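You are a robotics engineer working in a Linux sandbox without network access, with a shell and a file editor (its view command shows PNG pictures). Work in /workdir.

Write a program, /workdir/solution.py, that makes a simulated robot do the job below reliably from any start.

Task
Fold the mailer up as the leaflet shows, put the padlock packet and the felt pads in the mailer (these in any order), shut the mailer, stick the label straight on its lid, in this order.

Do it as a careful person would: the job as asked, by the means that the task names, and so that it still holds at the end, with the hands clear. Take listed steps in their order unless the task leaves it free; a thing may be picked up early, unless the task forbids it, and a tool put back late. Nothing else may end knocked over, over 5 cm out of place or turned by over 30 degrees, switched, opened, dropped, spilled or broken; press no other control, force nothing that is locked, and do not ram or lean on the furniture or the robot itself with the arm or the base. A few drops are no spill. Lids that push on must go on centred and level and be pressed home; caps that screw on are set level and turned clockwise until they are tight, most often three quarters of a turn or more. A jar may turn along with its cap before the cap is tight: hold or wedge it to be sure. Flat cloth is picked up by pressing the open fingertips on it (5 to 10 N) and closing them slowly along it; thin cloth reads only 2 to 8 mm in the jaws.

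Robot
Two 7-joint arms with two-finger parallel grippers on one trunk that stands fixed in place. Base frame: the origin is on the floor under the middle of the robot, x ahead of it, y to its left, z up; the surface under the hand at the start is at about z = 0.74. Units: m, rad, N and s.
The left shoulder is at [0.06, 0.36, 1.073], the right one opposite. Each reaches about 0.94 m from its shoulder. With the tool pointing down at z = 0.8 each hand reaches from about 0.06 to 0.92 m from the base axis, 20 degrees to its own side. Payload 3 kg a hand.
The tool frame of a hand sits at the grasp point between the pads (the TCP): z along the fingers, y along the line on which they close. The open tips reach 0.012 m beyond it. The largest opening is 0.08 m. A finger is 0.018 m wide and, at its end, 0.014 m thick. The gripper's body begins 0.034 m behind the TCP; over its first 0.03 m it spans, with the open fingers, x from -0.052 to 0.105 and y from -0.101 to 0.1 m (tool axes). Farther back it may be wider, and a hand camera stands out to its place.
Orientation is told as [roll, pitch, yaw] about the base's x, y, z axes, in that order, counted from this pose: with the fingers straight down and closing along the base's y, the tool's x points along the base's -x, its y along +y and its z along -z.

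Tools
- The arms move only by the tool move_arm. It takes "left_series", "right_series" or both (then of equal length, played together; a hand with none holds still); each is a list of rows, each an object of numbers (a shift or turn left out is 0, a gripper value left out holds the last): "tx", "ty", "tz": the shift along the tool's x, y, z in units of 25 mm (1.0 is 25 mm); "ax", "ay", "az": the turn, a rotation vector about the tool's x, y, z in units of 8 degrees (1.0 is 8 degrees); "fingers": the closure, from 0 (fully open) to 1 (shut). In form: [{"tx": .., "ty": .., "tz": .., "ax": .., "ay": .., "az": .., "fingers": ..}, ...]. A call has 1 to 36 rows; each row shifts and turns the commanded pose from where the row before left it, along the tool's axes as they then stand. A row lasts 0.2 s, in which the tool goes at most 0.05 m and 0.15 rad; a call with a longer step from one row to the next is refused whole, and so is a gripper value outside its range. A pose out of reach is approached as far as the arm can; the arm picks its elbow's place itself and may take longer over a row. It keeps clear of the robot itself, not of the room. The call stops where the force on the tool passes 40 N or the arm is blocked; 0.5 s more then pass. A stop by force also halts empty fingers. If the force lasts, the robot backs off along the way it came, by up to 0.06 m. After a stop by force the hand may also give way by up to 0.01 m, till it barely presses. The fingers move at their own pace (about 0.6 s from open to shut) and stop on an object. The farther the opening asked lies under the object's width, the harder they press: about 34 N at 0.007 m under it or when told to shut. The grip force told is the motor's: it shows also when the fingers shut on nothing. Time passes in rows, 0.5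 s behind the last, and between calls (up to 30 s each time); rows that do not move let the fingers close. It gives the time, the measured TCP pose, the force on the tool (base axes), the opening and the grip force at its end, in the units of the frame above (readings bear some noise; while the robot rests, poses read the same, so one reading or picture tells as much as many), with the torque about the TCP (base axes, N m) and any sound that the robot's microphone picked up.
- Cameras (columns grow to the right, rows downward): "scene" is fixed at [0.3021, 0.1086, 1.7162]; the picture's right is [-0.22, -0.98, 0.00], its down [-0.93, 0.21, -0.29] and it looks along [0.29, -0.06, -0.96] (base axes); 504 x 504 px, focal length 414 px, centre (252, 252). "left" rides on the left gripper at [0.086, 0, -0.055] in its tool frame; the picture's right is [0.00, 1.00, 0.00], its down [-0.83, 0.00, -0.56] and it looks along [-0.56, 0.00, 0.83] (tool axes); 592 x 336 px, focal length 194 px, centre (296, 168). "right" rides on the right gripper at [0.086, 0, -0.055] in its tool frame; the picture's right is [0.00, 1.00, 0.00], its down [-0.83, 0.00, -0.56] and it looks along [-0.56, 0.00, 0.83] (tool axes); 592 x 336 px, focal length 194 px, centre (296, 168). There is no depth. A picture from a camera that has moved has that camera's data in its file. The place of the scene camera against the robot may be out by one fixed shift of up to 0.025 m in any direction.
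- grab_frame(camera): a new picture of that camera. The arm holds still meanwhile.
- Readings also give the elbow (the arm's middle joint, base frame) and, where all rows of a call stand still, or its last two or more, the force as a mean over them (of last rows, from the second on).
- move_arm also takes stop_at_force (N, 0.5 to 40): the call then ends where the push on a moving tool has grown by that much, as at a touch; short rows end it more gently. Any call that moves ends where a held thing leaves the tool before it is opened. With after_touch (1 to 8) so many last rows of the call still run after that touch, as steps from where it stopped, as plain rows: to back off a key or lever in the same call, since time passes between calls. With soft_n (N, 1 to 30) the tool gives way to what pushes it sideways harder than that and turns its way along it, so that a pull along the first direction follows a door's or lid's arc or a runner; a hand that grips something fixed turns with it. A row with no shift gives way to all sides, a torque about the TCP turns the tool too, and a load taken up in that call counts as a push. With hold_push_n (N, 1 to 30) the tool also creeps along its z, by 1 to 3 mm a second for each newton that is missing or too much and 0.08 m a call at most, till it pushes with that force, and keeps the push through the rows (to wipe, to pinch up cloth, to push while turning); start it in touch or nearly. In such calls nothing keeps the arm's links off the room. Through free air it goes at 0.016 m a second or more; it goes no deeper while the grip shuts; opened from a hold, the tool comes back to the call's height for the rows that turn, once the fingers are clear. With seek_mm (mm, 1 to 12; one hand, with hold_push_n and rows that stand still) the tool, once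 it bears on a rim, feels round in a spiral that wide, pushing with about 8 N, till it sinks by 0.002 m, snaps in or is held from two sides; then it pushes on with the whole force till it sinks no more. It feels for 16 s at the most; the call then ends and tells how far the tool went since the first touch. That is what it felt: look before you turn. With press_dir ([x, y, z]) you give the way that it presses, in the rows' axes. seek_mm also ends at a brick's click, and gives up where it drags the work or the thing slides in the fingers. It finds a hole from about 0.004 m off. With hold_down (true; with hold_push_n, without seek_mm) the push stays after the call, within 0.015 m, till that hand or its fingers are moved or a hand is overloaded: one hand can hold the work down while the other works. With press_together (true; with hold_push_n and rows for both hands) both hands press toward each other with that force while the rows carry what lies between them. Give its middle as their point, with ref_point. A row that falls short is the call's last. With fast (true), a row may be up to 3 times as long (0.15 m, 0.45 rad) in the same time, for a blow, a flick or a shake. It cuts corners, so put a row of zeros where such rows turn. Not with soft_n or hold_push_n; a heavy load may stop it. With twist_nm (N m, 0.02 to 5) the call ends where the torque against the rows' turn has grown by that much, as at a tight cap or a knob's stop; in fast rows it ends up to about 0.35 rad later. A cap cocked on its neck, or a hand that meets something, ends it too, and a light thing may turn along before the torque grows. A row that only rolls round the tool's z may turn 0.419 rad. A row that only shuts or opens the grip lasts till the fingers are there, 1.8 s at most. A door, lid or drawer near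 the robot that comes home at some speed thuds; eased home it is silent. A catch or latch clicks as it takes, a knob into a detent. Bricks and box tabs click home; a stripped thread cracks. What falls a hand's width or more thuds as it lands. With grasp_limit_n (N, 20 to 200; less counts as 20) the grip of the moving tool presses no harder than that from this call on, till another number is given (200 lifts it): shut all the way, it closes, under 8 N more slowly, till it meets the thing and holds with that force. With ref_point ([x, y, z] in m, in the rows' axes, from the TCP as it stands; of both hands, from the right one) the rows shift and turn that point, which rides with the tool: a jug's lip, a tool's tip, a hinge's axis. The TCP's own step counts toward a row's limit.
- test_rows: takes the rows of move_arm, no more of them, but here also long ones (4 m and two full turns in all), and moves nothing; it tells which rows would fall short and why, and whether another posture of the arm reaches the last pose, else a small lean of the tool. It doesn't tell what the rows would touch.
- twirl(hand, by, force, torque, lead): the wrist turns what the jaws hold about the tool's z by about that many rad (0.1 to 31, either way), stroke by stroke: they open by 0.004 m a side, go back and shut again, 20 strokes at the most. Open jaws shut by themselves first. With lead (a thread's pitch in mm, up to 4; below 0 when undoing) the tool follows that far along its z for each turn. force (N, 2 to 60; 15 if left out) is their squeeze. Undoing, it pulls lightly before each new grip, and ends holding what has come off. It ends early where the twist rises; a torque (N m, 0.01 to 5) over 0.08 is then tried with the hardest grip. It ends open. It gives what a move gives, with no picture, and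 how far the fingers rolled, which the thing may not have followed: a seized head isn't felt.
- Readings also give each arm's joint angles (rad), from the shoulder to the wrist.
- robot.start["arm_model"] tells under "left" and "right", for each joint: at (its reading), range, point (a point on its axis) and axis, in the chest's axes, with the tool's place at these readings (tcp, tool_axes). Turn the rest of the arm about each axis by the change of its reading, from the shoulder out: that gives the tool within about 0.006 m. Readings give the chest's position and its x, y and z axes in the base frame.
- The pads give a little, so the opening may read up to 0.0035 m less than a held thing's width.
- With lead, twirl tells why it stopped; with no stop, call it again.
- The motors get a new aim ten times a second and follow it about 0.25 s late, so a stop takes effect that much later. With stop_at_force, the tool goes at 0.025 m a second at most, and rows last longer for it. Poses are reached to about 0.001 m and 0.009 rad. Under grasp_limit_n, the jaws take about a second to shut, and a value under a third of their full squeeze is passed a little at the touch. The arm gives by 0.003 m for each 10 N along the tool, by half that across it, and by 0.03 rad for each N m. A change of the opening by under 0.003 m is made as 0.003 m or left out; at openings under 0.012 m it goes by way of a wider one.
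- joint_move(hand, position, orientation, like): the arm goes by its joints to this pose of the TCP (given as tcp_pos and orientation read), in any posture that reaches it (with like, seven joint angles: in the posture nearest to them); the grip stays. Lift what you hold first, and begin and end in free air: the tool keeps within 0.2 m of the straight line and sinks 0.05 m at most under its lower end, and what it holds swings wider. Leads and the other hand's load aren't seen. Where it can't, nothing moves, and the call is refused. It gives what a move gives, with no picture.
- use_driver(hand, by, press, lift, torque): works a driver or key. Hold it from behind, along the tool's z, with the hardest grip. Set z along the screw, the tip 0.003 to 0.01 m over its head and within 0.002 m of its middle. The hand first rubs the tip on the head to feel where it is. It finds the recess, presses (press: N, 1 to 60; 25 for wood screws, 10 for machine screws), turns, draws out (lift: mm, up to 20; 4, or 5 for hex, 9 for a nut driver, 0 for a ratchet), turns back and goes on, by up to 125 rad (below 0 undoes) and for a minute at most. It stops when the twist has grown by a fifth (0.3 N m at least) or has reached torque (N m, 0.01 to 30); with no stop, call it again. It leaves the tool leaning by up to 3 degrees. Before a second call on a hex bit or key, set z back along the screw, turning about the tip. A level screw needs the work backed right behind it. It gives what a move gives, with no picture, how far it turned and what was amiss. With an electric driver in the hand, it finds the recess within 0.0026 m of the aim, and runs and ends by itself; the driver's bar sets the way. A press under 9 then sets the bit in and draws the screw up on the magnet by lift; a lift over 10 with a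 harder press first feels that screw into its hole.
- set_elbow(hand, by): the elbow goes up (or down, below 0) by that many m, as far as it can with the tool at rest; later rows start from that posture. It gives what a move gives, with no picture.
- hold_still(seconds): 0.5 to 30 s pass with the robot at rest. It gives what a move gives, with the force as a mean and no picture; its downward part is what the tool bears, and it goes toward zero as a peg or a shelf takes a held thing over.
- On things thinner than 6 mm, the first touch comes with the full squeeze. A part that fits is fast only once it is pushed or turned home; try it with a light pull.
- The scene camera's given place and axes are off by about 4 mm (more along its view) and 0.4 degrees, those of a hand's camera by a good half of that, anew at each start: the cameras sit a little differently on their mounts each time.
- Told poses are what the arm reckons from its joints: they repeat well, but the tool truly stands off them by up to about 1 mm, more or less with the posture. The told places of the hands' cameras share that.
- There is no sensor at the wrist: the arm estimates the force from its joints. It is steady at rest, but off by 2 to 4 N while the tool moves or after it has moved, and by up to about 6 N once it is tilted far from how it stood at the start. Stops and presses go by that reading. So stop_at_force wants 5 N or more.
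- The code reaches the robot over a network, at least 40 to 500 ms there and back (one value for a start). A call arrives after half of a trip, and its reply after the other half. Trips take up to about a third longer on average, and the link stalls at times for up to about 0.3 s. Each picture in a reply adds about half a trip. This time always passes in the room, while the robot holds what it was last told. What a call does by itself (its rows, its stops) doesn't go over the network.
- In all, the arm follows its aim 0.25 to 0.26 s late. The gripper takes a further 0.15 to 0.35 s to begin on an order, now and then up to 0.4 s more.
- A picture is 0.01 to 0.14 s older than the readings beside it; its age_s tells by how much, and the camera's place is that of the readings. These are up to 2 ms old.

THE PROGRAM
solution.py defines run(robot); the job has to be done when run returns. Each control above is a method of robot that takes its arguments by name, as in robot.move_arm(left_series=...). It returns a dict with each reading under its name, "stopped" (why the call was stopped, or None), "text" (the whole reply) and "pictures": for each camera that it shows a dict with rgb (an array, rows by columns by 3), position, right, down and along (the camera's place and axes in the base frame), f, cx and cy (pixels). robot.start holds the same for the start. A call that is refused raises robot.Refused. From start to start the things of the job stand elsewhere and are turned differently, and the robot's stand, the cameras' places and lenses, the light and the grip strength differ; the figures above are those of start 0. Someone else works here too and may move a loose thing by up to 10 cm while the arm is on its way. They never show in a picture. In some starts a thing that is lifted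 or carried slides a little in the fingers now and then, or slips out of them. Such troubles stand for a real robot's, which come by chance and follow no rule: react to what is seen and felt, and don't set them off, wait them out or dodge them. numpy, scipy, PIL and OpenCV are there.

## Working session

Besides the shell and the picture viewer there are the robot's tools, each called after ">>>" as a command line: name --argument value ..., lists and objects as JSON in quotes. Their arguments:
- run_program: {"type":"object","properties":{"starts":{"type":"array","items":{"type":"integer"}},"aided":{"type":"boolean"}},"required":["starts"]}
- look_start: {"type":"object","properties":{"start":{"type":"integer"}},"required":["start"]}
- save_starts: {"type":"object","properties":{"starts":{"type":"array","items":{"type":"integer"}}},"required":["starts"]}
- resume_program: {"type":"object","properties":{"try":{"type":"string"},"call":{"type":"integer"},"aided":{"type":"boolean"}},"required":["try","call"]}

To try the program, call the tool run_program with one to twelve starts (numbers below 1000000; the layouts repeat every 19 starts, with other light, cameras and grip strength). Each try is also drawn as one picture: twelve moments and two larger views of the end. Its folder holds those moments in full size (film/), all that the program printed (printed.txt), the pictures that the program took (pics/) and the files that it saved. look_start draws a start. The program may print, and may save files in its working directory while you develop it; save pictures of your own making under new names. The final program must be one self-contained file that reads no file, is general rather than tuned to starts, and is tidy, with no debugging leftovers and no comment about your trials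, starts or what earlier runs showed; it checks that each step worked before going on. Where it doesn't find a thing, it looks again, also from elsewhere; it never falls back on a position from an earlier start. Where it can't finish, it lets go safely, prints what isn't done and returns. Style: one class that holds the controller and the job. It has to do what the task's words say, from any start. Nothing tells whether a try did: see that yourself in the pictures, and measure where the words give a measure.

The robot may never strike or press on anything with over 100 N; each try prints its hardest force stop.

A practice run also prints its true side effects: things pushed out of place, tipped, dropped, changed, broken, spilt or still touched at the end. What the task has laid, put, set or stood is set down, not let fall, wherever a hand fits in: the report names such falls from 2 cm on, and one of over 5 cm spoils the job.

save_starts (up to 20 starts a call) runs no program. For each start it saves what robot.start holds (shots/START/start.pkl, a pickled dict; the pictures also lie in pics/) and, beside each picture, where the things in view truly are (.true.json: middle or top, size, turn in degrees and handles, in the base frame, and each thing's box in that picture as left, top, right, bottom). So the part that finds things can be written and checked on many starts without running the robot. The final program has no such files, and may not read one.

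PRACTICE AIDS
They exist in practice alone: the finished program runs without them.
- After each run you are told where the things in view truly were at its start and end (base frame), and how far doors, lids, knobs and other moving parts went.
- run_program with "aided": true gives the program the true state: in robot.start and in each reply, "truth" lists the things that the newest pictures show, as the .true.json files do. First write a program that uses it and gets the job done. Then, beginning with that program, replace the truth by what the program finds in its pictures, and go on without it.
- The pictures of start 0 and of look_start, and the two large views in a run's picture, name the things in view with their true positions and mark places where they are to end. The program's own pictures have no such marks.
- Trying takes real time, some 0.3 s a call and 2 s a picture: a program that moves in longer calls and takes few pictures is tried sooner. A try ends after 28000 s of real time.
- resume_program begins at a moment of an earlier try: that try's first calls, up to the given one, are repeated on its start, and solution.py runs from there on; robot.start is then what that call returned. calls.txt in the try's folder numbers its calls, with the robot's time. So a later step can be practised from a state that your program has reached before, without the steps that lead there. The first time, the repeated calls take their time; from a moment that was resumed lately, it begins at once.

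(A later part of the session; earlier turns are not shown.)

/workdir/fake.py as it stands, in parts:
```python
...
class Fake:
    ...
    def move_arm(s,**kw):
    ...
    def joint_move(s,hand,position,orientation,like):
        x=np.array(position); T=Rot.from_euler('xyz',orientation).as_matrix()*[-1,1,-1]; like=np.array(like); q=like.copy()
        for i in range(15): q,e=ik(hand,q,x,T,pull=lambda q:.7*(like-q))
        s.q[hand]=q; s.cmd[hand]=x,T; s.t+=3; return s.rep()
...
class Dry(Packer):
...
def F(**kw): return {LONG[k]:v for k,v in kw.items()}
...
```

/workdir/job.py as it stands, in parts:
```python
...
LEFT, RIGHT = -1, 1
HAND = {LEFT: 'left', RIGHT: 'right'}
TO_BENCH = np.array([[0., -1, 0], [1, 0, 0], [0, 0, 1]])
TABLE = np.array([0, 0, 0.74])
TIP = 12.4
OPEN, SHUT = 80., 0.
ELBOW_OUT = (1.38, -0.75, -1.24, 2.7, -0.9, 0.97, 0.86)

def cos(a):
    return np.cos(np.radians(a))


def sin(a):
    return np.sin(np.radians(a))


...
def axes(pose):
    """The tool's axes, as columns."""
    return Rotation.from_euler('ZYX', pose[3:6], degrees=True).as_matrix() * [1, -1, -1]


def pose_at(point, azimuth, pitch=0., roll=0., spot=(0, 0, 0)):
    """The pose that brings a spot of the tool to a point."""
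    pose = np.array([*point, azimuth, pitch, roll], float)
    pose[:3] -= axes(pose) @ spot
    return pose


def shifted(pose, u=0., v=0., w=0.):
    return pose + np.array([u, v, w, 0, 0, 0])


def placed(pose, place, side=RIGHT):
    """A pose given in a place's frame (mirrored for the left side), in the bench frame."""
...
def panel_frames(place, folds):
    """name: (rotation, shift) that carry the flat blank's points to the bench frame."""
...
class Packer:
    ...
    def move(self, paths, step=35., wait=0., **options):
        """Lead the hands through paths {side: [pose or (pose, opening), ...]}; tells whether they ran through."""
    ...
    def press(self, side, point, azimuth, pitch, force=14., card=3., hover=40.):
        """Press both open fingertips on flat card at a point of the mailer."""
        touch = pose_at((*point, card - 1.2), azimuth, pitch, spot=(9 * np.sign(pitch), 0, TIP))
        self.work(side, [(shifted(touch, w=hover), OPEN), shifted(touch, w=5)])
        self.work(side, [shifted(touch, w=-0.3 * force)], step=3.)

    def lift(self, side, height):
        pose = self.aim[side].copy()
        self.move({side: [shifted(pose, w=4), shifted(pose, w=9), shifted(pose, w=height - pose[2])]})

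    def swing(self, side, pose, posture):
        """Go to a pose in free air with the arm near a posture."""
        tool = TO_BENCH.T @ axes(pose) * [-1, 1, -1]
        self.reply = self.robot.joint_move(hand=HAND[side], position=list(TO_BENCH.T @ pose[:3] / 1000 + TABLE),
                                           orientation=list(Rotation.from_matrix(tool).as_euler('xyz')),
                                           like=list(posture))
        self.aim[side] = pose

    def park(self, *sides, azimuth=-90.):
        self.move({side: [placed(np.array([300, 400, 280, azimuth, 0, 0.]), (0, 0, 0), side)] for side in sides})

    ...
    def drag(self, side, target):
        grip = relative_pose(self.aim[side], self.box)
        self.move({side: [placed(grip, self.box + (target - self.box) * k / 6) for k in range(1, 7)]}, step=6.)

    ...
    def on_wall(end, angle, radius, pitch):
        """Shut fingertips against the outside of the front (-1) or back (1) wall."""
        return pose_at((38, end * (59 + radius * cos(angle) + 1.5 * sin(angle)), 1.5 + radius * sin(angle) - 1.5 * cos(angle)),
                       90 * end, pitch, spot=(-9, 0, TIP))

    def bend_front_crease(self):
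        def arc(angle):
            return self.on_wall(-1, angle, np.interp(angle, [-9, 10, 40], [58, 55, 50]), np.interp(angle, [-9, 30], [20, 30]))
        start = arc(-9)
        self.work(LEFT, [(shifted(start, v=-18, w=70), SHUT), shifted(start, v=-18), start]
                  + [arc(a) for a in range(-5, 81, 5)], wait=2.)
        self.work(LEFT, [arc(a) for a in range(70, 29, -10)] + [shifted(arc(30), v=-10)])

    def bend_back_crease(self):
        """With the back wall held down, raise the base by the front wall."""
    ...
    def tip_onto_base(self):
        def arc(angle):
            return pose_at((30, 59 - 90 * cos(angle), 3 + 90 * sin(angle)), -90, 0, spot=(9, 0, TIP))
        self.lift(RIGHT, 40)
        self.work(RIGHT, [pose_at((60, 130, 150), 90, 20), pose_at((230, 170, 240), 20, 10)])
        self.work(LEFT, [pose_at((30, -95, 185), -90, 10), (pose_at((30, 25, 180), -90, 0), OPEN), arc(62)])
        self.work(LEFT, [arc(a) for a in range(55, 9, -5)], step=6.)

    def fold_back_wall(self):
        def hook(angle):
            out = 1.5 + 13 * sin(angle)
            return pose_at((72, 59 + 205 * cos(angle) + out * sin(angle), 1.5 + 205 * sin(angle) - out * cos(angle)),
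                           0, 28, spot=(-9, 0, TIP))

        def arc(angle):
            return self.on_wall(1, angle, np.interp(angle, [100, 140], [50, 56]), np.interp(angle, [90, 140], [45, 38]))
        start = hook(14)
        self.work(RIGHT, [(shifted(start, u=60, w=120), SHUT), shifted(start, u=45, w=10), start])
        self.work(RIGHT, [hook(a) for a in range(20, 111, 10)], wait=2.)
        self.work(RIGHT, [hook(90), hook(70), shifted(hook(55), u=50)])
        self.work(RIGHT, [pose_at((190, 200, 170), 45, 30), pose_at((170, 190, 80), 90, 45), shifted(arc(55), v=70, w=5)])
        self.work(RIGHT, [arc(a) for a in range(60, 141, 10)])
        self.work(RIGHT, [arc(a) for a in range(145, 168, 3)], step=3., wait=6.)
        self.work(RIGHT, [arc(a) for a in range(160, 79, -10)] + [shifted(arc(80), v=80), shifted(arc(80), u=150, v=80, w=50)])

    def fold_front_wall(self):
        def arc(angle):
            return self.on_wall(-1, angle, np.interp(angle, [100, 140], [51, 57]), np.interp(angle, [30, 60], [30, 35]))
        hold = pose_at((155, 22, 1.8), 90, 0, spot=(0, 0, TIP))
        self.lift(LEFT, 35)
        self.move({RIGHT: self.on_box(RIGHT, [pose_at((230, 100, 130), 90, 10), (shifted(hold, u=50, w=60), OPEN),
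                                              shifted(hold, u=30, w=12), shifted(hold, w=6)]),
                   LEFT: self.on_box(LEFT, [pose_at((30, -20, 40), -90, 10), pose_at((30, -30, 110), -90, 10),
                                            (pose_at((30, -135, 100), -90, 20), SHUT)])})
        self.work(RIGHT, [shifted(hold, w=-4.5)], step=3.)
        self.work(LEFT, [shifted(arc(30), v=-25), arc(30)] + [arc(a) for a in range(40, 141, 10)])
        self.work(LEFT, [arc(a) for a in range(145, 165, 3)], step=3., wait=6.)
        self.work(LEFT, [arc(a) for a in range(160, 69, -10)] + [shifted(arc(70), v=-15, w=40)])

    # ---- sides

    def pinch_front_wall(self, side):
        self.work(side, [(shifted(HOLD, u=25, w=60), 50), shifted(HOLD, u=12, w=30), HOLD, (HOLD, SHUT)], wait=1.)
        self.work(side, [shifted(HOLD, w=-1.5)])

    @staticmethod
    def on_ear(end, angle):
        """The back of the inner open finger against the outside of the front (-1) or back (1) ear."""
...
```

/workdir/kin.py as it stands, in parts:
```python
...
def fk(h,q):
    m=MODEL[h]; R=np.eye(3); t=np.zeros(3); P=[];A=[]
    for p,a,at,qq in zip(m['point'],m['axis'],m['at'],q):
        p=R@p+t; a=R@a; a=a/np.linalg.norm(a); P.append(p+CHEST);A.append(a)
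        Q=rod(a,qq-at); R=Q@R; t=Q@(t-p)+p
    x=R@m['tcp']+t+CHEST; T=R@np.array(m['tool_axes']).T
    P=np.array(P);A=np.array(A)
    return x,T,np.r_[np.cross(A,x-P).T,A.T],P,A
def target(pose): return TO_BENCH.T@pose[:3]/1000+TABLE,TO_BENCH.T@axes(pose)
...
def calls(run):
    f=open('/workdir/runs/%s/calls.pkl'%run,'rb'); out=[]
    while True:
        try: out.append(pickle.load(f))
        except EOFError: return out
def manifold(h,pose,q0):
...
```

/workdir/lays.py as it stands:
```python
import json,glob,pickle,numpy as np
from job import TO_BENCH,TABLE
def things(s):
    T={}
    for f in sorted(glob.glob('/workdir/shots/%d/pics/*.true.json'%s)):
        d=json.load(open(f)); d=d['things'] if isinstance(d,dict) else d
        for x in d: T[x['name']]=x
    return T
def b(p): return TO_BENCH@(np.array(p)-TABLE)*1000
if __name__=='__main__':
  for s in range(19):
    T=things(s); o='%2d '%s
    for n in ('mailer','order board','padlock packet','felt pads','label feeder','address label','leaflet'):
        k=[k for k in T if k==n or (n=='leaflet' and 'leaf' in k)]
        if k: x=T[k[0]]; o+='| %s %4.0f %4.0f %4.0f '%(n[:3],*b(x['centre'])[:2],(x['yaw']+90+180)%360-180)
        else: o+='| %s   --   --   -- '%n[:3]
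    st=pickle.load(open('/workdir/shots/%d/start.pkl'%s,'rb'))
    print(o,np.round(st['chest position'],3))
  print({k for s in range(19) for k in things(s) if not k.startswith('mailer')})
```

View /workdir/v/a.png

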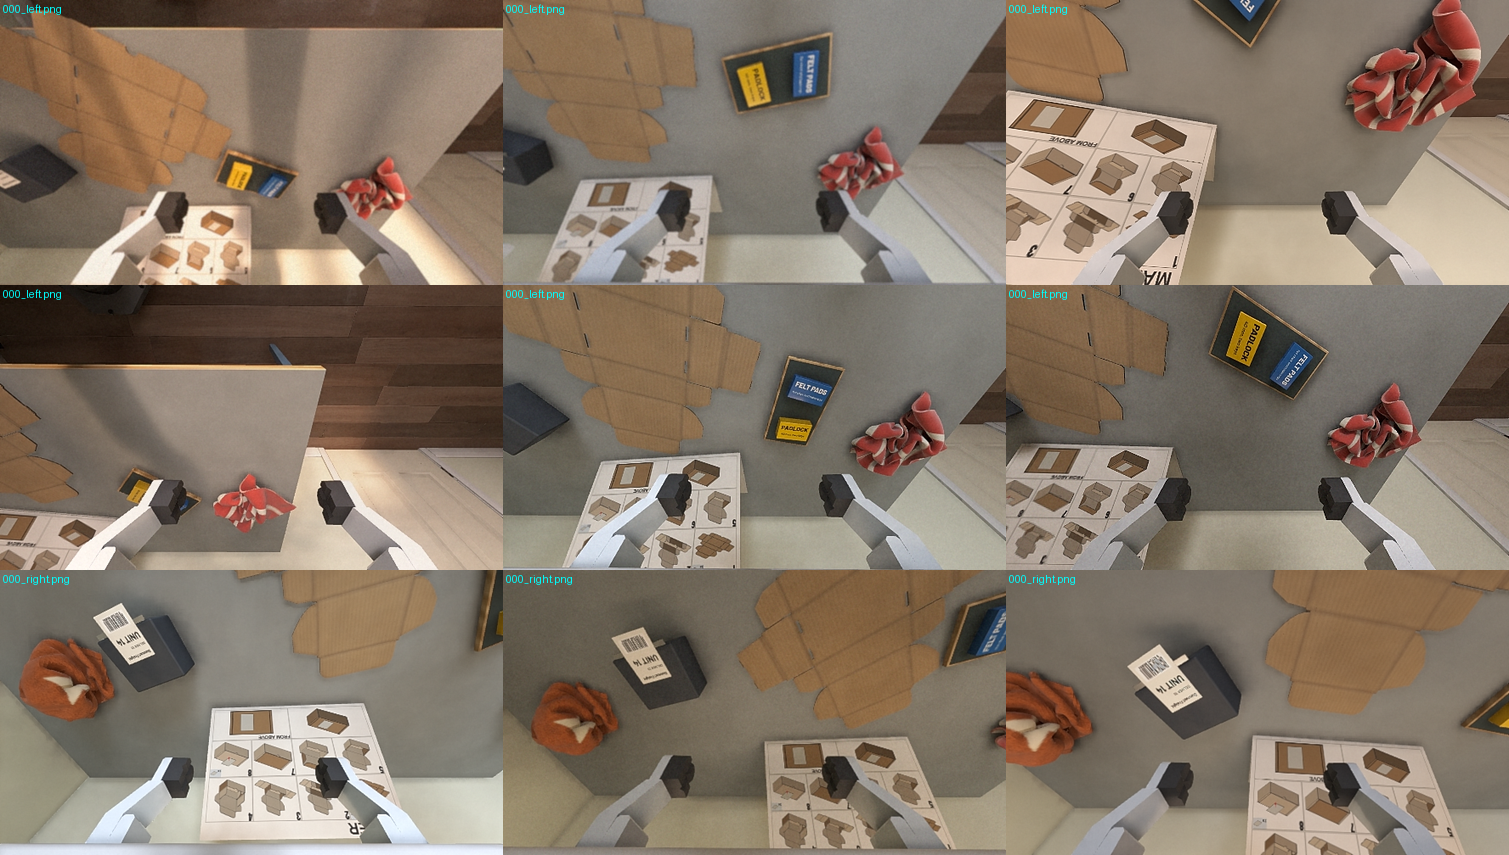

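```bash
cd /workdir; python3 - <<'EOF'
import re
s=open('job.py').read()
a=s.index('    def fold_back_wall(self):'); b=s.index('    # ---- sides')
s=s[:a]+'''    def fold_back_wall(self):
        """Lift the lid by the tuck flap's side, then press the back wall over from behind."""
        def hook(angle):
            out = 1.5 + 13 * sin(angle)
            return pose_at((72, 59 + 205 * cos(angle) + out * sin(angle), 1.5 + 205 * sin(angle) - out * cos(angle)),
                           0, 28, spot=(-9, 0, TIP))

        def arc(angle):
            return self.on_wall(1, angle, np.interp(angle, [100, 140], [50, 56]), np.interp(angle, [100, 155], [45, 30]))
        start = hook(15)
        self.work(LEFT, [(shifted(start, u=70, w=130), SHUT), shifted(start, u=45, w=10), start])
        self.work(LEFT, [hook(a) for a in range(20, 111, 10)], wait=2.)
        self.work(LEFT, [hook(90), hook(70), shifted(hook(55), u=50)])
        self.work(LEFT, [pose_at((190, 200, 170), 45, 30), pose_at((170, 180, 80), 90, 45), shifted(arc(55), v=60, w=5)])
        self.work(LEFT, [arc(a) for a in range(60, 141, 10)])
        self.work(LEFT, [arc(a) for a in range(145, 168, 3)], step=3., wait=6.)
        self.work(LEFT, [arc(a) for a in range(160, 79, -10)] + [shifted(arc(80), v=70), shifted(arc(80), u=150, v=70, w=50)])

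    def hold_outer_wall(self):
        hold = pose_at((160, 10, 1.8), 90, 0, spot=(0, 0, TIP))
        self.work(RIGHT, [pose_at((30, -45, 110), -90, 15), pose_at((200, -20, 130), -90, 0), pose_at((260, 0, 110), 90, 0),
                          shifted(hold, u=40, w=30), shifted(hold, w=6)])
        self.work(RIGHT, [shifted(hold, w=-4.5)], step=3.)

    def fold_front_wall(self):
        def arc(angle):
            return self.on_wall(-1, angle, np.interp(angle, [100, 140], [51, 57]), np.interp(angle, [30, 60], [30, 35]))
        self.work(LEFT, [(shifted(arc(30), v=-25, w=80), SHUT), shifted(arc(30), v=-25)] + [arc(a) for a in range(30, 141, 10)])
        self.work(LEFT, [arc(a) for a in range(145, 165, 3)], step=3., wait=6.)
        self.work(LEFT, [arc(a) for a in range(160, 69, -10)] + [shifted(arc(70), v=-15, w=40)])

'''+s[b:]
s=s.replace("ELBOW_OUT = (","ELBOW_UP = (0.1, -0.3, 0.1, 2.3, 0., 1., 0.2)\nELBOW_OUT = (")
open('job.py','w').write(s)
EOF
cat > t3.py <<'EOF'
from fake import *
import sys
def P(*a): return np.array(a,float)
def phase1(c,box,work):
    for s in HAND: c.swing(s,placed(P(200,470,440,-90,-15,0),(0,0,0),s),ELBOW_UP)
    c.box=box; c.folds=None
    print('drag'); c.move({LEFT:[placed(P(-210,-20,260,-90,-15,0),box)]}); c.press(RIGHT,(0,40),-90,0,8); c.lift(RIGHT,60)
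    print('hold'); c.press(RIGHT,(30,15),90,28,14)
    print('fwc'); c.bend_front_crease(); c.lift(RIGHT,30); c.press(RIGHT,(45,95),90,28,14,hover=6)
    print('bwc'); c.bend_back_crease()
    print('tip'); c.tip_onto_base()
    print('base'); c.lift(LEFT,120); c.work(LEFT,[P(260,60,200,-90,0,0)]); c.work(RIGHT,[P(150,0,200,-90,0,0)]); c.press(RIGHT,(30,-40),-90,15,15)
    c.folds=F(FW=40,BW=27); c.skip=('BW','LID','TF','lWG','rWG','lBE','rBE','base')
    print('BW'); c.fold_back_wall()
    c.folds=None; c.drag(RIGHT,work); c.box=work
    c.folds=F(FW=40,BW=93,LID=-32,rBE=-35,lBE=-35); c.skip=('FW','lFE','rFE','base','rOW','rIW','rWT')
    print('round'); c.work(LEFT,[P(280,100,200,0,0,0),P(220,-60,230,-90,-15,0)]); c.lift(RIGHT,30); c.hold_outer_wall()
    print('FW'); c.fold_front_wall()
class Sum(Dry):
    pass
if __name__=='__main__':
  for box,work in (((55,307,0),(60,410,0)),((110,397,0),(110,410,0)),((-20,477,0),(0,477,0))):
    print('=====',box)
    c=Dry(Fake()); phase1(c,P(*box),P(*work))
EOF
python3 t3.py | awk '/^   / { if ($3<0.25 || $6<0.25 || $9<40 || NF>10) print; next } {print}'
```

```text
===== (55, 307, 0)
drag
hold
fwc
   227 L 0.11 q4 R 0.61 q4 arms 73 f-/block 
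bwc
tip
base
   12 L 0.18 q4 R 0.50 q4 arms 207 body/block 
   12 L 0.18 q4 R 0.03 q4 arms 211 body/body 
   188 L 0.18 q4 R 0.02 q4 arms 143 body/body jump 0.6 
   189 L 0.18 q4 R 0.13 q7 arms 152 l6/plate 
BW
   259 L 0.21 q4 R 0.13 q7 arms 149 l6/plate 
   260 L 0.26 q4 R 0.13 q7 arms 56 l6/fore 
   261 L 0.30 q4 R 0.13 q7 arms 60 l6/plate 
   262 L 0.62 q4 R 0.13 q7 arms 141 l6/l6 l:cam/table 3
   263 L 0.85 q4 R 0.13 q7 arms 29 l6/l6 l:cam/table 0
   264 L 0.79 q4 R 0.13 q7 arms 16 body/block 
   265 L 0.79 q4 R 0.13 q7 arms 16 body/block 
   215 L 0.94 q7 R 0.14 q7 arms 103 body/body 
round
   17 L 0.39 q4 R 0.23 q7 arms 110 body/l7 l:body/lWG 0
   193 L 0.39 q4 R 0.24 q7 arms 109 body/l7 r:f+/table 1 r:f-/table 1
   269 L 0.39 q4 R 0.06 q3 arms 71 body/body jump 0.7 
   271 L 0.39 q4 R 0.42 q4 arms 235 body/l7 r:f+/table -3 r:f-/table -3
FW
   276 L 0.23 q4 R 0.44 q4 arms 16 body/body 
   277 L 0.41 q6 R 0.44 q4 arms 5 body/body l:cam/table -1
   278 L 0.36 q4 R 0.44 q4 arms 5 body/body l:cam/table 2
===== (110, 397, 0)
drag
hold
fwc
   227 L 0.01 q7 R 0.73 q2 arms 73 f-/block jump 0.6 
   229 L 0.00 q7 R 0.73 q2 arms 78 block/block 
   193 L 0.00 q7 R 0.74 q2 arms 99 block/block 
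   188 L 0.00 q7 R 0.69 q2 arms 126 block/block 
   189 L 0.00 q7 R 0.67 q2 arms 181 block/block 
bwc
   237 L 0.00 q7 R 0.67 q2 arms 131 f-/block 
   238 L 0.05 q7 R 0.67 q2 arms 81 body/l6 
   239 L 0.02 q7 R 0.67 q2 arms 93 f-/block 
tip
   193 L 0.02 q7 R 0.68 q2 arms 160 f-/block 
   245 L 0.02 q7 R 0.76 q2 arms 170 f-/block 
   246 L 0.18 q7 R 0.77 q4 arms 158 body/block 
base
   12 L 0.49 q4 R 0.20 q4 arms 211 body/body 
   188 L 0.49 q4 R 0.02 q7 arms 141 body/body SHORT 25 jump 0.6 
   189 L 0.49 q4 R 0.02 q7 arms 140 body/body SHORT 32 
BW
   259 L 0.52 q4 R 0.02 q7 arms 120 l6/l6 
   260 L 0.54 q4 R 0.02 q7 arms 51 f-/body 
   261 L 0.60 q4 R 0.02 q7 arms 54 body/l7 
   262 L 0.42 q2 R 0.02 q7 arms 89 plate/l6 l:cam/table 3
   263 L 0.60 q2 R 0.02 q7 arms -42 l6/l6 l:cam/table 0
   264 L 0.88 q7 R 0.02 q7 arms -47 l6/l6 
   265 L 0.50 q2 R 0.02 q7 arms -47 l6/l6 
   215 L 0.70 q7 R 0.02 q7 arms 166 l6/l6 SHORT 31 
round
   17 L 0.45 q4 R 0.02 q7 arms 94 body/l7 
   193 L 0.45 q4 R 0.02 q7 arms 96 body/l7 SHORT 25 
   269 L 0.45 q4 R 0.10 q4 arms 71 body/body 
   271 L 0.45 q4 R 0.42 q4 arms 235 body/l7 r:f+/table -3 r:f-/table -3
FW
   276 L 0.12 q7 R 0.44 q4 arms 16 body/body SHORT 102 jump 0.8 
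   277 L 0.20 q7 R 0.44 q4 arms 5 body/body l:cam/table -1
   278 L 0.14 q7 R 0.44 q4 arms 5 body/body l:cam/table 2
===== (-20, 477, 0)
drag
hold
fwc
   227 L 0.24 q7 R 0.58 q2 arms 92 f-/block SHORT 128 jump 0.6 
   229 L 0.24 q7 R 0.58 q2 arms 95 body/l6 SHORT 127 
   193 L 0.24 q7 R 0.59 q2 arms 94 f-/block 
   188 L 0.24 q7 R 0.52 q2 arms 117 f-/block 
   189 L 0.24 q7 R 0.50 q2 arms 168 f-/block 
bwc
   237 L 0.15 q7 R 0.50 q2 arms 131 f-/block SHORT 126 jump 0.8 
   238 L 0.20 q7 R 0.50 q2 arms 80 body/l6 
   239 L 0.14 q7 R 0.50 q2 arms 93 f-/block 
tip
   193 L 0.14 q7 R 0.51 q2 arms 160 f-/block 
   245 L 0.14 q7 R 0.60 q2 arms 170 f-/block 
   246 L 0.24 q7 R 1.11 q4 arms 158 body/block 
base
   188 L 0.63 q4 R 0.24 q7 arms 143 body/body 
   189 L 0.63 q4 R 0.22 q7 arms 166 body/body 
BW
   259 L 0.36 q2 R 0.22 q7 arms 166 body/body 
   260 L 0.39 q2 R 0.22 q7 arms 68 body/l7 
   261 L 0.60 q2 R 0.22 q7 arms 71 body/l7 
   262 L 0.16 q2 R 0.22 q7 arms 104 elbow/l7 SHORT 7 jump 0.9 l:cam/table 4
   263 L 0.54 q2 R 0.22 q7 arms 17 l6/l6 l:cam/table 0
   264 L 0.98 q2 R 0.22 q7 arms 6 l6/l6 
   265 L 0.38 q2 R 0.22 q7 arms 8 l6/l6 
   215 L 0.76 q2 R 0.21 q7 arms 198 f+/body 
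round
   17 L 0.49 q4 R 0.21 q7 arms 110 body/l7 
   193 L 0.49 q4 R 0.22 q7 arms 109 body/l7 r:f+/table 1 r:f-/table 1
   271 L 0.49 q4 R 0.69 q4 arms 235 body/l7 r:f+/table -3 r:f-/table -3
FW
   276 L 0.02 q7 R 0.70 q4 arms 16 body/body jump 0.7 
   277 L 0.10 q7 R 0.70 q4 arms 5 body/body l:cam/table -1
   278 L 0.07 q7 R 0.70 q4 arms 5 body/body l:cam/table 2/workdir/kin.py:32: RuntimeWarning: divide by zero encountered in scalar divide
  d*=min(1,0.3/np.abs(d).max()); q=np.clip(q+d,r[:,0],r[:,1])
```

```bash
cd /workdir; cat > t4.py <<'EOF'
from fake import *
import glob
rows=[]
for f in sorted(glob.glob('runs/*/calls.pkl')):
    run=f.split('/')[1]; C=calls(run); last=None
    for k,kw,rep in C:
        if k=='move_arm' and last is not None and not rep['stopped'] and 'out of reach' not in rep['text']:
            for h in ('left','right'):
                if h+'_series' not in kw: continue
                q0=np.array(last[h+'_joint angles']); q1=np.array(rep[h+'_joint angles'])
                if abs(q1-q0).max()<0.5: continue
                F_=Fake({x:last[x+'_joint angles'] for x in ('left','right')}); F_.check=lambda:None
                F_.move_arm(**{h+'_series':kw[h+'_series']})
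                e=F_.q[h]-q1; rows.append((abs(e).max(),run[:3],h[0],len(kw[h+'_series']),q0,q1,F_.q[h]))
        if 'left_joint angles' in rep: last=rep
E=np.array([r[0] for r in rows]); print(len(E),np.percentile(E,[50,75,90,95]).round(2))
np.set_printoptions(precision=2,suppress=True,linewidth=200)
seen=set()
for r in sorted(rows,key=lambda r:-r[0]):
    key=tuple(r[5].round(1))
    if key in seen: continue
    seen.add(key); print('%.2f'%r[0],*r[1:])
    if len(seen)>13: break
EOF
python3 t4.py
```

```text
73 [0.02 0.05 0.58 2.33]
2.46 023 r 12 [ 0.16 -0.58  0.02  2.77  0.01  0.95  0.16] [-0.53 -1.1   1.31  3.01  1.25  1.13 -1.96] [ 1.23 -0.83 -1.15  3.03 -1.07  0.87 -0.47]
2.46 023 r 12 [ 0.13 -0.58  0.04  2.77  0.03  0.95  0.15] [-0.54 -1.13  1.33  3.    1.27  1.16 -1.97] [ 1.22 -0.81 -1.14  3.03 -1.05  0.86 -0.47]
2.39 031 r 13 [ 1.96 -0.32 -1.74  2.81 -0.88  0.42  1.15] [ 2.37  0.2  -2.25  2.91  1.21  0.62 -2.45] [ 1.2  -0.96 -1.76  2.91 -1.18  0.59 -0.85]
2.33 030 l 20 [ 2.23 -0.98 -1.87  2.61 -1.39  0.5  -0.18] [ 0.96  0.9  -0.74  1.28  0.93  1.76 -1.44] [ 2.85 -1.43 -1.66  1.29 -0.78  1.68 -0.59]
2.32 031 l 20 [ 2.28 -0.97 -1.85  2.58 -1.37  0.58 -0.14] [ 1.01  0.89 -0.79  1.33  0.94  1.73 -1.47] [ 2.82 -1.44 -1.64  1.34 -0.81  1.66 -0.57]
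2.28 024 r 13 [ 1.4  -0.78 -1.26  2.69 -0.92  0.99  0.88] [ 0.11 -0.12 -0.03  2.91  1.03  0.51 -2.37] [ 1.2  -1.1  -1.76  2.87 -1.25  0.73 -0.83]
2.01 031 r 34 [ 2.43 -0.07 -1.98  3.   -0.46  0.13  1.01] [ 2.53 -0.52 -2.21  2.65 -1.19  0.44  1.52] [ 1.3   0.32 -0.55  2.7   0.82  0.23  0.08]
0.69 030 r 8 [ 2.45 -0.05 -1.98  3.01 -0.41  0.12  0.98] [ 1.94 -0.27 -1.71  2.83 -0.79  0.37  1.08] [ 1.94 -0.03 -1.54  2.88 -0.1   0.26  0.6 ]
0.16 023 r 12 [-1.2  -1.53  1.1   2.65  1.13  1.75 -0.76] [-0.59 -1.32  1.4   2.99  1.36  1.35 -2.02] [-0.62 -1.48  1.44  2.99  1.43  1.5  -2.04]
0.16 029 l 9 [ 1.5   0.15 -0.51  2.66 -0.98  0.24  1.86] [ 2.13  0.77 -1.1   2.6  -0.68 -0.18  1.87] [ 2.13  0.79 -1.12  2.58 -0.84 -0.19  2.02]
0.15 031 r 6 [ 2.87 -0.34 -2.41  2.68 -0.58  0.14 -0.46] [ 1.63 -0.47 -1.49  2.9  -0.6   0.23 -0.74] [ 1.61 -0.43 -1.42  2.91 -0.45  0.21 -0.85]
0.14 023 l 12 [ 1.24 -0.23 -0.2   2.94  1.03  0.17 -1.53] [-0.23 -0.62  0.41  2.76  0.28  0.98 -0.04] [-0.37 -0.66  0.54  2.75  0.39  1.01 -0.13]
0.09 030 l 11 [ 2.36  0.64 -1.2   2.72 -0.38 -0.07  1.61] [ 2.58  1.1  -2.02  2.94  1.04  1.2  -0.36] [ 2.63  1.01 -2.07  2.94  0.97  1.12 -0.31]
0.08 031 l 11 [ 2.36  0.64 -1.2   2.72 -0.38 -0.07  1.61] [ 2.6   1.09 -2.03  2.94  1.03  1.18 -0.34] [ 2.65  1.01 -2.08  2.95  0.97  1.11 -0.3 ]
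```

```bash
cd /workdir; cat > posture.py <<'EOF'
"""search entry postures for a group of moves"""
from fake import *
import warnings; warnings.filterwarnings('ignore')
from multiprocessing import Pool
def P(*a): return np.array(a,float)
def postures(h,pose,n=14):
    r=np.array(MODEL[h]['range']); out=[]
    for q0 in (ELBOW_UP,ELBOW_OUT,(-1,-.8,1,2.5,.8,1,-1)):
        for flip in (0,1):
            q=np.array(q0,float)
            if flip: q[0]+=np.pi; q[1]*=-1; q[2]-=np.pi
            M=manifold(h,pose,q); M=M[(np.minimum(M-r[:,0],r[:,1]-M).min(1)>0.15)]
            for q in M:
                if np.linalg.norm(fk(h,q)[0]-target(pose)[0])<1e-3 and all(abs(q-o).max()>0.3 for o in out): out.append(q)
    return out
class Solo(Fake):
    def check(s):
        q=s.q[s.h]; r=np.array(MODEL[s.h]['range']); m=np.minimum(q-r[:,0],r[:,1]-q); s.worst[s.h]=min(s.worst[s.h],(m.min(),m.argmin()+1))
        J=fk(s.h,q); s.sv=min(s.sv,np.linalg.svd(J[2]*np.array([3,3,3,1,1,1])[:,None])[1][-1]); s.low=min(s.low,(J[3][3][2]-.74)*1000); s.q6=min(s.q6,abs(q[5]))
    def move_arm(s,**kw): return super().move_arm(**{k:v for k,v in kw.items() if k==s.h+'_series'})
def trial(a):
    side,entry,group,like,box=a
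    f=Solo(); f.h=HAND[side]; f.sv=9; f.low=999; f.q6=9; c=Dry(f); c.verbose=False; c.box=P(*box)
    c.swing(side,placed(P(*entry),c.box,side),like); group(c); w=f.worst
    return w[f.h][0],w[f.h][1],w['short'],w['jump'],f.q6,f.low
def search(side,entry,group,boxes,top=6):
    Q=postures(HAND[side],placed(P(*entry),boxes[0],side))
    with Pool(2) as p: R=np.array(p.map(trial,[(side,entry,group,q,b) for q in Q for b in boxes])).reshape(len(Q),len(boxes),-1)
    score=np.minimum(R[...,0],.4).mean(1)+R[...,0].min(1)-R[...,2].max(1)/20-np.maximum(R[...,3].max(1)-.3,0)+np.minimum(R[...,4].min(1),.3)-np.maximum(200-R[...,5].min(1),0)/200
    print(group.__name__,len(Q))
    for i in np.argsort(-score)[:top]:
        print('  %.2f'%score[i],Q[i].round(1).tolist(),' '.join('%.2f/q%d'%(r[0],r[1])+('S%.0f'%r[2] if r[2]>1 else '') for r in R[i]),'jump %.2f q6 %.2f elbow %.0f'%(R[i,:,3].max(),R[i,:,4].min(),R[i,:,5].min()))
EOF
cat > t5.py <<'EOF'
from posture import *
EDGE=[(30,400,0),(55,307,0),(110,397,0),(-20,477,0),(0,337,0)]
WORK=[(60,440,0),(0,410,0),(110,410,0),(0,480,0),(110,480,0)]
def front(c): c.bend_front_crease(); c.bend_back_crease(); c.tip_onto_base(); c.lift(LEFT,120)
def hold(c): c.press(RIGHT,(30,15),90,28,14); c.lift(RIGHT,30); c.press(RIGHT,(45,95),90,28,14,hover=6); c.tip_onto_base()
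def base(c): c.press(RIGHT,(30,-40),-90,15,15); c.drag(RIGHT,P(60,max(410,c.box[1]),0))
def back(c): c.fold_back_wall()
def fw(c): c.fold_front_wall()
search(LEFT,(200,-40,240,-90,0,0),front,EDGE)
search(RIGHT,(150,60,200,90,10,0),hold,EDGE)
search(RIGHT,(130,-20,200,-90,10,0),base,EDGE)
search(LEFT,(200,200,200,0,20,0),back,EDGE)
search(LEFT,(200,-40,240,-90,0,0),fw,WORK)
EOF
time python3 t5.py
```

```text
front 19
  0.33 [-0.7, -1.2, 1.2, 2.7, 1.1, 1.4, -0.3] 0.00/q2 0.00/q2 0.01/q2 0.13/q2 0.01/q2 jump 0.15 q6 0.60 elbow 250
  0.30 [-0.8, -1.5, 1.2, 2.7, 1.2, 1.7, -0.4] 0.00/q2 0.00/q2 0.00/q2 0.00/q2 0.00/q2 jump 0.15 q6 0.71 elbow 242
  0.11 [-0.5, -0.9, 1.1, 2.7, 0.9, 1.1, -0.1] 0.24/q4 0.14/q4 0.35/q2 0.30/q4 0.05/q4 jump 0.50 q6 0.04 elbow 327
  0.09 [-0.2, -0.6, 0.8, 2.8, 0.6, 0.9, 0.1] 0.16/q3 0.10/q4 0.36/q4 0.18/q3 0.01/q4 jump 0.38 q6 0.00 elbow 447
  -2.10 [-1.9, 0.6, 2.4, 2.8, -0.5, 0.9, 1.0] 0.01/q7 0.00/q3S31 0.00/q7 0.03/q7 0.02/q4S28 jump 0.87 q6 0.00 elbow 500
  -2.11 [-2.2, 0.5, 2.7, 2.8, -0.3, 0.8, 0.8] 0.00/q3 0.00/q3S31 0.00/q7 0.04/q3 0.01/q7S28 jump 0.87 q6 0.00 elbow 501
hold 28
  1.06 [-1.2, 0.9, 1.6, 2.4, -0.9, 1.2, -2.1] 0.53/q2 0.37/q4 0.56/q2 0.39/q2 0.52/q4 jump 0.13 q6 0.93 elbow 368
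  1.02 [-1.2, 0.6, 1.6, 2.4, -0.6, 1.0, -2.3] 0.63/q4 0.34/q4 0.54/q4 0.51/q2 0.49/q4 jump 0.20 q6 0.75 elbow 395
  1.01 [2.1, 0.4, -1.7, 2.4, 0.5, 1.0, -3.1] 0.45/q7 0.35/q4 0.34/q7 0.48/q7 0.47/q7 jump 0.27 q6 0.95 elbow 421
  1.00 [-1.1, -0.4, 1.5, 2.4, 0.5, 1.0, -3.1] 0.45/q7 0.35/q4 0.33/q7 0.47/q7 0.47/q7 jump 0.24 q6 0.97 elbow 420
  0.99 [-0.5, -0.1, 0.9, 2.5, 0.2, 0.9, -2.9] 0.60/q4 0.31/q4 0.50/q4 0.71/q2 0.47/q4 jump 0.18 q6 0.62 elbow 441
  0.98 [-0.2, -0.0, 0.6, 2.5, 0.1, 0.9, -2.8] 0.60/q4 0.30/q4 0.50/q4 0.77/q2 0.47/q4 jump 0.13 q6 0.61 elbow 453
base 21
  0.54 [-0.6, -1.2, 1.4, 2.8, 1.3, 1.1, -0.3] 0.30/q4 0.03/q4 0.16/q4 0.36/q2 0.22/q4 jump 0.12 q6 0.80 elbow 319
  0.46 [-1.3, 1.3, 1.8, 2.7, -1.4, 1.4, 1.5] 0.14/q7 0.04/q4 0.17/q4 0.28/q7 0.03/q7 jump 0.30 q6 1.13 elbow 335
  0.45 [-0.5, -0.9, 1.3, 2.8, 1.1, 0.9, -0.2] 0.27/q4 0.01/q4 0.13/q4 0.56/q4 0.20/q4 jump 0.36 q6 0.44 elbow 423
  0.42 [1.9, -1.5, -1.3, 2.7, -1.5, 1.5, 1.5] 0.20/q7 0.00/q7 0.17/q4 0.23/q2 0.00/q7 jump 0.12 q6 1.23 elbow 312
  0.39 [1.8, -1.1, -1.3, 2.7, -1.3, 1.2, 1.5] 0.08/q7 0.01/q7 0.16/q4 0.19/q1 0.01/q7 jump 0.31 q6 0.99 elbow 356
  0.36 [-0.7, -1.5, 1.4, 2.7, 1.4, 1.4, -0.3] 0.09/q2 0.01/q2 0.14/q2 0.06/q2 0.00/q2 jump 0.12 q6 1.10 elbow 250
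back 27
  0.24 [-1.7, -0.6, 1.9, 2.1, 1.1, 1.1, -2.0] 0.30/q3 0.28/q4 0.28/q3 0.24/q1S8 0.24/q4 jump 0.46 q6 0.57 elbow 309
  0.23 [-1.6, -1.0, 1.7, 2.1, 1.4, 1.4, -2.1] 0.33/q7 0.28/q4 0.30/q2 0.24/q2S8 0.24/q4 jump 0.47 q6 1.09 elbow 303
  0.21 [-0.1, 0.2, 0.4, 2.2, 0.4, 0.7, -1.6] 0.41/q4 0.26/q4 0.38/q2 0.35/q2S9 0.21/q4 jump 0.45 q6 0.30 elbow 321
  0.21 [0.2, 0.2, 0.0, 2.2, 0.5, 0.7, -1.7] 0.40/q4 0.24/q4 0.42/q2 0.38/q2S9 0.20/q4 jump 0.45 q6 0.39 elbow 323
  0.20 [0.6, 0.2, -0.3, 2.2, 0.6, 0.8, -1.7] 0.39/q4 0.22/q4 0.43/q2 0.38/q2S9 0.18/q4 jump 0.45 q6 0.33 elbow 321
  0.17 [-0.4, 0.3, 0.7, 2.2, 0.3, 0.7, -1.5] 0.42/q4 0.27/q4 0.32/q2 0.31/q2S9 0.23/q4 jump 0.45 q6 0.24 elbow 315
fw 23
  0.71 [-0.7, -0.8, 1.2, 2.6, 0.9, 1.1, -0.1] 0.36/q4 0.17/q4 0.35/q2 0.32/q4 0.40/q2 jump 0.14 q6 0.22 elbow 337
  0.40 [-0.4, -0.5, 1.0, 2.6, 0.5, 0.9, 0.2] 0.30/q4 0.12/q4 0.37/q4 0.22/q4 0.46/q3 jump 0.24 q6 0.00 elbow 465
  0.32 [-0.8, -1.1, 1.3, 2.6, 1.1, 1.4, -0.2] 0.01/q2 0.00/q2 0.00/q2 0.07/q2 0.03/q2 jump 0.12 q6 0.68 elbow 246
  0.30 [-0.9, -1.5, 1.3, 2.5, 1.3, 1.6, -0.3] 0.00/q2 0.00/q2 0.00/q2 0.00/q2 0.00/q2 jump 0.14 q6 0.74 elbow 245
  -0.72 [-0.1, -0.4, 0.7, 2.6, 0.3, 0.8, 0.3] 0.27/q4 0.08/q4 0.34/q4 0.19/q4 0.02/q7 jump 1.21 q6 0.00 elbow 493
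  -1.40 [2.7, 0.5, -2.1, 2.6, 0.6, 0.9, 0.1] 0.10/q1 0.00/q1S29 0.06/q1 0.16/q1 0.37/q1 jump 0.40 q6 0.00 elbow 423
real	0m34.968s
user	0m59.067s
sys	0m0.112s
```

```bash
cd /workdir; python3 - <<'EOF'
s=open('job.py').read()
s=s.replace("""ELBOW_UP = (0.1, -0.3, 0.1, 2.3, 0., 1., 0.2)
ELBOW_OUT = (1.38, -0.75, -1.24, 2.7, -0.9, 0.97, 0.86)""","""ELBOW_UP = (0., 0., 0.3, 2.4, 0.1, 0.9, 0.2)
ELBOW_BACK = (-0.6, -0.95, 1.15, 2.7, 0.95, 1.15, -0.15)
ELBOW_OUT = (1.38, -0.75, -1.24, 2.7, -0.9, 0.97, 0.86)""")
a=s.index('    def swing(self'); b=s.index('    def park(')
s=s[:a]+'''    def swing(self, side, pose, posture=ELBOW_UP, place=None):
        """Go by the joints to a pose in free air, with the arm near a posture."""
        like = [*posture[:6], posture[6] - np.radians(pose[3] + 90)]
        pose = placed(np.array(pose, float), self.box if place is None else place, side)
        tool = TO_BENCH.T @ axes(pose) * [-1, 1, -1]
        self.reply = self.robot.joint_move(hand=HAND[side], position=list(TO_BENCH.T @ pose[:3] / 1000 + TABLE),
                                           orientation=list(Rotation.from_matrix(tool).as_euler('xyz')), like=like)
        self.aim[side] = pose

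'''+s[b:]
s=s.replace("return pose_at((38, end *","return pose_at((45, end *")
s=s.replace("np.interp(angle, [100, 140], [51, 57]), np.interp(angle, [30, 60], [30, 35]))","np.interp(angle, [100, 140], [51, 57]), 30)")
s=s.replace("np.interp(angle, [100, 155], [45, 30]))","np.interp(angle, [60, 100, 155], [40, 45, 30]))")
s=s.replace("pose_at((170, 180, 80), 90, 45), shifted(arc(55), v=60, w=5)])","pose_at((170, 160, 80), 90, 40), shifted(arc(55), v=55, w=5)])")
s=s.replace("""        self.work(RIGHT, [pose_at((30, -45, 110), -90, 15), pose_at((200, -20, 130), -90, 0), pose_at((260, 0, 110), 90, 0),
                          shifted(hold, u=40, w=30), shifted(hold, w=6)])
""","""        self.work(RIGHT, [shifted(hold, u=50, w=110), shifted(hold, u=30, w=30), shifted(hold, w=6)])
""").replace("pose_at((160, 10, 1.8)","pose_at((163, 15, 1.8)")
open('job.py','w').write(s)
s=open('posture.py').read()
s=s.replace("c.swing(side,placed(P(*entry),c.box,side),like)","c.swing(side,entry,[*like[:6],like[6]+np.radians(entry[3]+90)])")
open('posture.py','w').write(s)
EOF
cat > t3.py <<'EOF'
from fake import *
import sys,warnings; warnings.filterwarnings('ignore')
def P(*a): return np.array(a,float)
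def phase1(c,box,work):
    for s in HAND: c.swing(s,(200,470,440,-90,-15,0),place=(0,0,0))
    c.box=box; c.folds=None
    print('drag'); c.swing(LEFT,(220,-20,260,-90,-15,0),ELBOW_BACK); c.press(RIGHT,(0,40),-90,0,8); c.lift(RIGHT,60)
    print('hold'); c.swing(RIGHT,(100,40,150,90,10,0)); c.press(RIGHT,(30,15),90,28,14)
    print('fwc'); c.bend_front_crease(); c.lift(RIGHT,30); c.press(RIGHT,(45,95),90,28,14,hover=6)
    print('bwc'); c.bend_back_crease()
    print('tip'); c.tip_onto_base()
    print('base'); c.lift(LEFT,120); c.swing(LEFT,(260,100,220,0,10,0)); c.swing(RIGHT,(100,-20,200,-90,10,0),ELBOW_BACK); c.press(RIGHT,(0,-40),-90,15,15)
    c.folds=F(FW=40,BW=27); c.skip=('BW','LID','TF','lWG','rWG','lBE','rBE','base')
    print('BW'); c.fold_back_wall()
    c.folds=None; c.drag(RIGHT,work); c.box=work
    c.folds=F(FW=40,BW=93,LID=-32,rBE=-35,lBE=-35); c.skip=('FW','lFE','rFE','base','rOW','rIW','rWT')
    print('round'); c.work(LEFT,[P(300,100,220,0,0,0)]); c.swing(LEFT,(220,-60,240,-90,-15,0),ELBOW_BACK); c.lift(RIGHT,150); c.swing(RIGHT,(230,0,200,90,0,0)); c.hold_outer_wall()
    print('FW'); c.fold_front_wall()
if __name__=='__main__':
  for box,work in (((55,307,0),(60,410,0)),((110,397,0),(110,410,0)),((-20,477,0),(0,477,0))):
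    print('=====',box)
    c=Dry(Fake()); phase1(c,P(*box),P(*work))
EOF
python3 t3.py | awk '/^   / { if ($3<0.12 || $6<0.12 || $9<25 || NF>10) print; next } {printf "%s ", $0}'
```

```text
===== (55, 307, 0) drag hold fwc bwc tip base    189 L 0.26 q4 R 0.09 q4 arms 181 body/body 
BW    265 L 0.84 q4 R 0.41 q4 arms 22 block/block 
   266 L 0.78 q4 R 0.41 q4 arms 13 block/block 
   267 L 0.78 q4 R 0.41 q4 arms 16 block/block 
round    17 L 0.54 q4 R 0.45 q2 arms 112 body/body l:body/lWG 0
   194 L 0.45 q4 R 0.43 q4 arms 28 body/body r:f+/table 1 r:f-/table 1
   272 L 0.45 q4 R 0.35 q4 arms 239 body/l7 r:f+/table -3 r:f-/table -3
FW    277 L 0.31 q2 R 0.36 q4 arms 24 body/body 
   278 L 0.28 q2 R 0.36 q4 arms 14 body/body 
   279 L 0.28 q2 R 0.36 q4 arms 14 body/body 
===== (110, 397, 0) drag hold fwc bwc tip base BW    265 L 0.64 q2 R 0.46 q4 arms 22 block/block 
   266 L 0.90 q2 R 0.46 q4 arms 13 block/block 
   267 L 0.53 q2 R 0.46 q4 arms 16 block/block 
round    194 L 0.54 q4 R 0.31 q4 arms 28 body/body r:f+/table 1 r:f-/table 1
   272 L 0.54 q4 R 0.30 q4 arms 228 plate/elbow r:f+/table -3 r:f-/table -3
FW    277 L 0.31 q2 R 0.31 q4 arms 24 body/body 
   278 L 0.28 q2 R 0.31 q4 arms 14 body/body 
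   279 L 0.28 q2 R 0.31 q4 arms 14 body/body 
===== (-20, 477, 0) drag hold fwc bwc tip base BW    265 L 0.64 q2 R 0.53 q2 arms 22 block/block 
   266 L 0.95 q2 R 0.53 q2 arms 13 block/block 
   267 L 0.48 q2 R 0.53 q2 arms 16 block/block 
round    194 L 0.55 q4 R 0.55 q2 arms 28 body/body r:f+/table 1 r:f-/table 1
   272 L 0.55 q4 R 0.61 q4 arms 239 body/l7 r:f+/table -3 r:f-/table -3
FW    277 L 0.30 q4 R 0.62 q4 arms 24 body/body 
   278 L 0.39 q2 R 0.62 q4 arms 14 body/body 
   279 L 0.40 q2 R 0.62 q4 arms 14 body/body 
```

```bash
cd /workdir; cat > t6.py <<'EOF'
from lays import *
from job import *
import cv2
def project(p,X):
    X=X@TO_BENCH/1000+TABLE-p['position']; z=X@p['along']
    return np.stack([p['cx']+p['f']*(X@p['right'])/z,p['cy']+p['f']*(X@p['down'])/z],-1)-.5
def samp(p,X):
    uv=project(p,X).round().astype(int); h,w=p['rgb'].shape[:2]; ok=(uv[:,0]>=0)&(uv[:,0]<w)&(uv[:,1]>=0)&(uv[:,1]<(h if h==w else 220))
    return p['rgb'][uv[ok,1],uv[ok,0]].astype(float)
rng=np.random.default_rng(0)
def st(c):
    if len(c)<20: return ' '*34
    c=c+4; a=np.log(c[:,0]/c[:,2]); g=np.log(c[:,1]/np.sqrt(c[:,0]*c[:,2]))
    return '%5.2f %5.2f %5.2f g%5.2f L%3.0f-%3.0f '%(*np.percentile(a,[15,50,85]),np.median(g),*np.percentile(c[:,1],[15,85]))
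for s in range(0,19,2):
    T=things(s); S=pickle.load(open('shots/%d/start.pkl'%s,'rb')); m=T['mailer']; pl=np.r_[b(m['centre'])[:2],m['yaw']+90]
    R,t=panel_frames(pl,{})['base']
    card=np.c_[rng.uniform(-75,75,500),rng.uniform(-100,260,500),np.full(500,3)]@R.T+t
    tab=np.c_[rng.choice([-1,1],500)*rng.uniform(160,200,500),rng.uniform(80,260,500),np.zeros(500)]@R.T+t
    for cam in ('scene','left','right'):
        p=S['pictures'][cam]; print('%2d %5s'%(s,cam),st(samp(p,card)),'|',st(samp(p,tab)))
EOF
python3 t6.py
```

```text
 0 scene  0.65  0.67  0.69 g 0.05 L118-149  |  0.17  0.22  0.25 g 0.01 L 88-172 
 0  left  0.72  0.75  0.79 g 0.04 L102-130  |  0.24  0.29  0.33 g 0.00 L 83-142 
 0 right  0.76  0.78  0.81 g 0.06 L101-120  |  0.28  0.33  0.35 g 0.02 L104-140 
 2 scene  0.62  0.64  0.67 g 0.07 L144-156  |  0.18  0.20  0.29 g 0.04 L 48-151 
 2  left  0.66  0.69  0.71 g 0.08 L126-138  |  0.22  0.24  0.48 g 0.04 L 80-137 
 2 right  0.69  0.71  0.74 g 0.07 L130-141  |  0.24  0.27  0.32 g 0.03 L 74-137 
 4 scene  0.53  0.56  0.58 g 0.04 L119-133  |  0.13  0.15  0.17 g 0.01 L120-130 
 4  left  0.56  0.58  0.61 g 0.03 L108-120  |  0.15  0.16  0.18 g 0.00 L110-118 
 4 right  0.57  0.59  0.62 g 0.04 L130-144  |  0.16  0.17  0.19 g 0.01 L133-140 
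 6 scene  0.68  0.70  0.73 g 0.04 L119-136  |  0.22  0.27  0.29 g 0.01 L137-157 
 6  left  0.69  0.71  0.73 g 0.05 L109-119  |  0.23  0.28  0.29 g 0.02 L118-137 
 6 right  0.70  0.72  0.75 g 0.05 L118-130  |  0.24  0.29  0.31 g 0.01 L127-146 
 8 scene  0.64  0.66  0.69 g 0.05 L108-117  |  0.19  0.21  0.23 g 0.02 L 89-124 
 8  left  0.65  0.66  0.68 g 0.04 L114-121  |  0.19  0.20  0.22 g 0.01 L127-130 
 8 right  0.62  0.64  0.66 g 0.04 L100-105  |  0.16  0.18  0.19 g 0.01 L 96-113 
10 scene  0.59  0.61  0.62 g 0.03 L 96-107  |  0.13  0.15  0.17 g 0.00 L106-119 
10  left  0.60  0.62  0.64 g 0.03 L 93-100  |  0.16  0.17  0.19 g 0.00 L 98-102 
10 right  0.51  0.54  0.56 g 0.02 L105-121  |  0.06  0.08  0.10 g-0.00 L108-132 
12 scene  0.46  0.49  0.50 g 0.04 L114-124  |  0.00  0.02  0.06 g 0.01 L121-151 
12  left  0.59  0.61  0.63 g 0.03 L107-115  |  0.12  0.14  0.17 g-0.00 L111-139 
12 right  0.47  0.49  0.51 g 0.04 L119-129  |  0.01  0.03  0.06 g 0.01 L124-159 
14 scene  0.64  0.66  0.68 g 0.04 L111-122  |  0.17  0.21  0.26 g-0.00 L 53-147 
14  left  0.63  0.64  0.66 g 0.03 L123-132  |  0.18  0.19  0.20 g 0.00 L141-148 
14 right  0.58  0.60  0.62 g 0.04 L111-118  |  0.13  0.14  0.15 g 0.01 L128-135 
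16 scene  0.21  0.62  0.65 g 0.04 L 96-146  |  0.14  0.20  0.23 g 0.02 L125-163 
16  left  0.70  0.73  0.76 g 0.06 L 78- 85  |  0.24  0.29  0.31 g 0.03 L 82-101 
16 right  0.72  0.75  0.77 g 0.05 L104-113  |  0.26  0.29  0.33 g 0.02 L110-128 
18 scene  0.66  0.68  0.70 g 0.03 L100-117  |  0.18  0.22  0.29 g-0.01 L 68-151 
18  left  0.70  0.72  0.74 g 0.04 L132-143  |  0.27  0.27  0.28 g 0.01 L152-159 
18 right  0.66  0.68  0.69 g 0.04 L120-134  |  0.22  0.23  0.23 g 0.00 L145-149 
```

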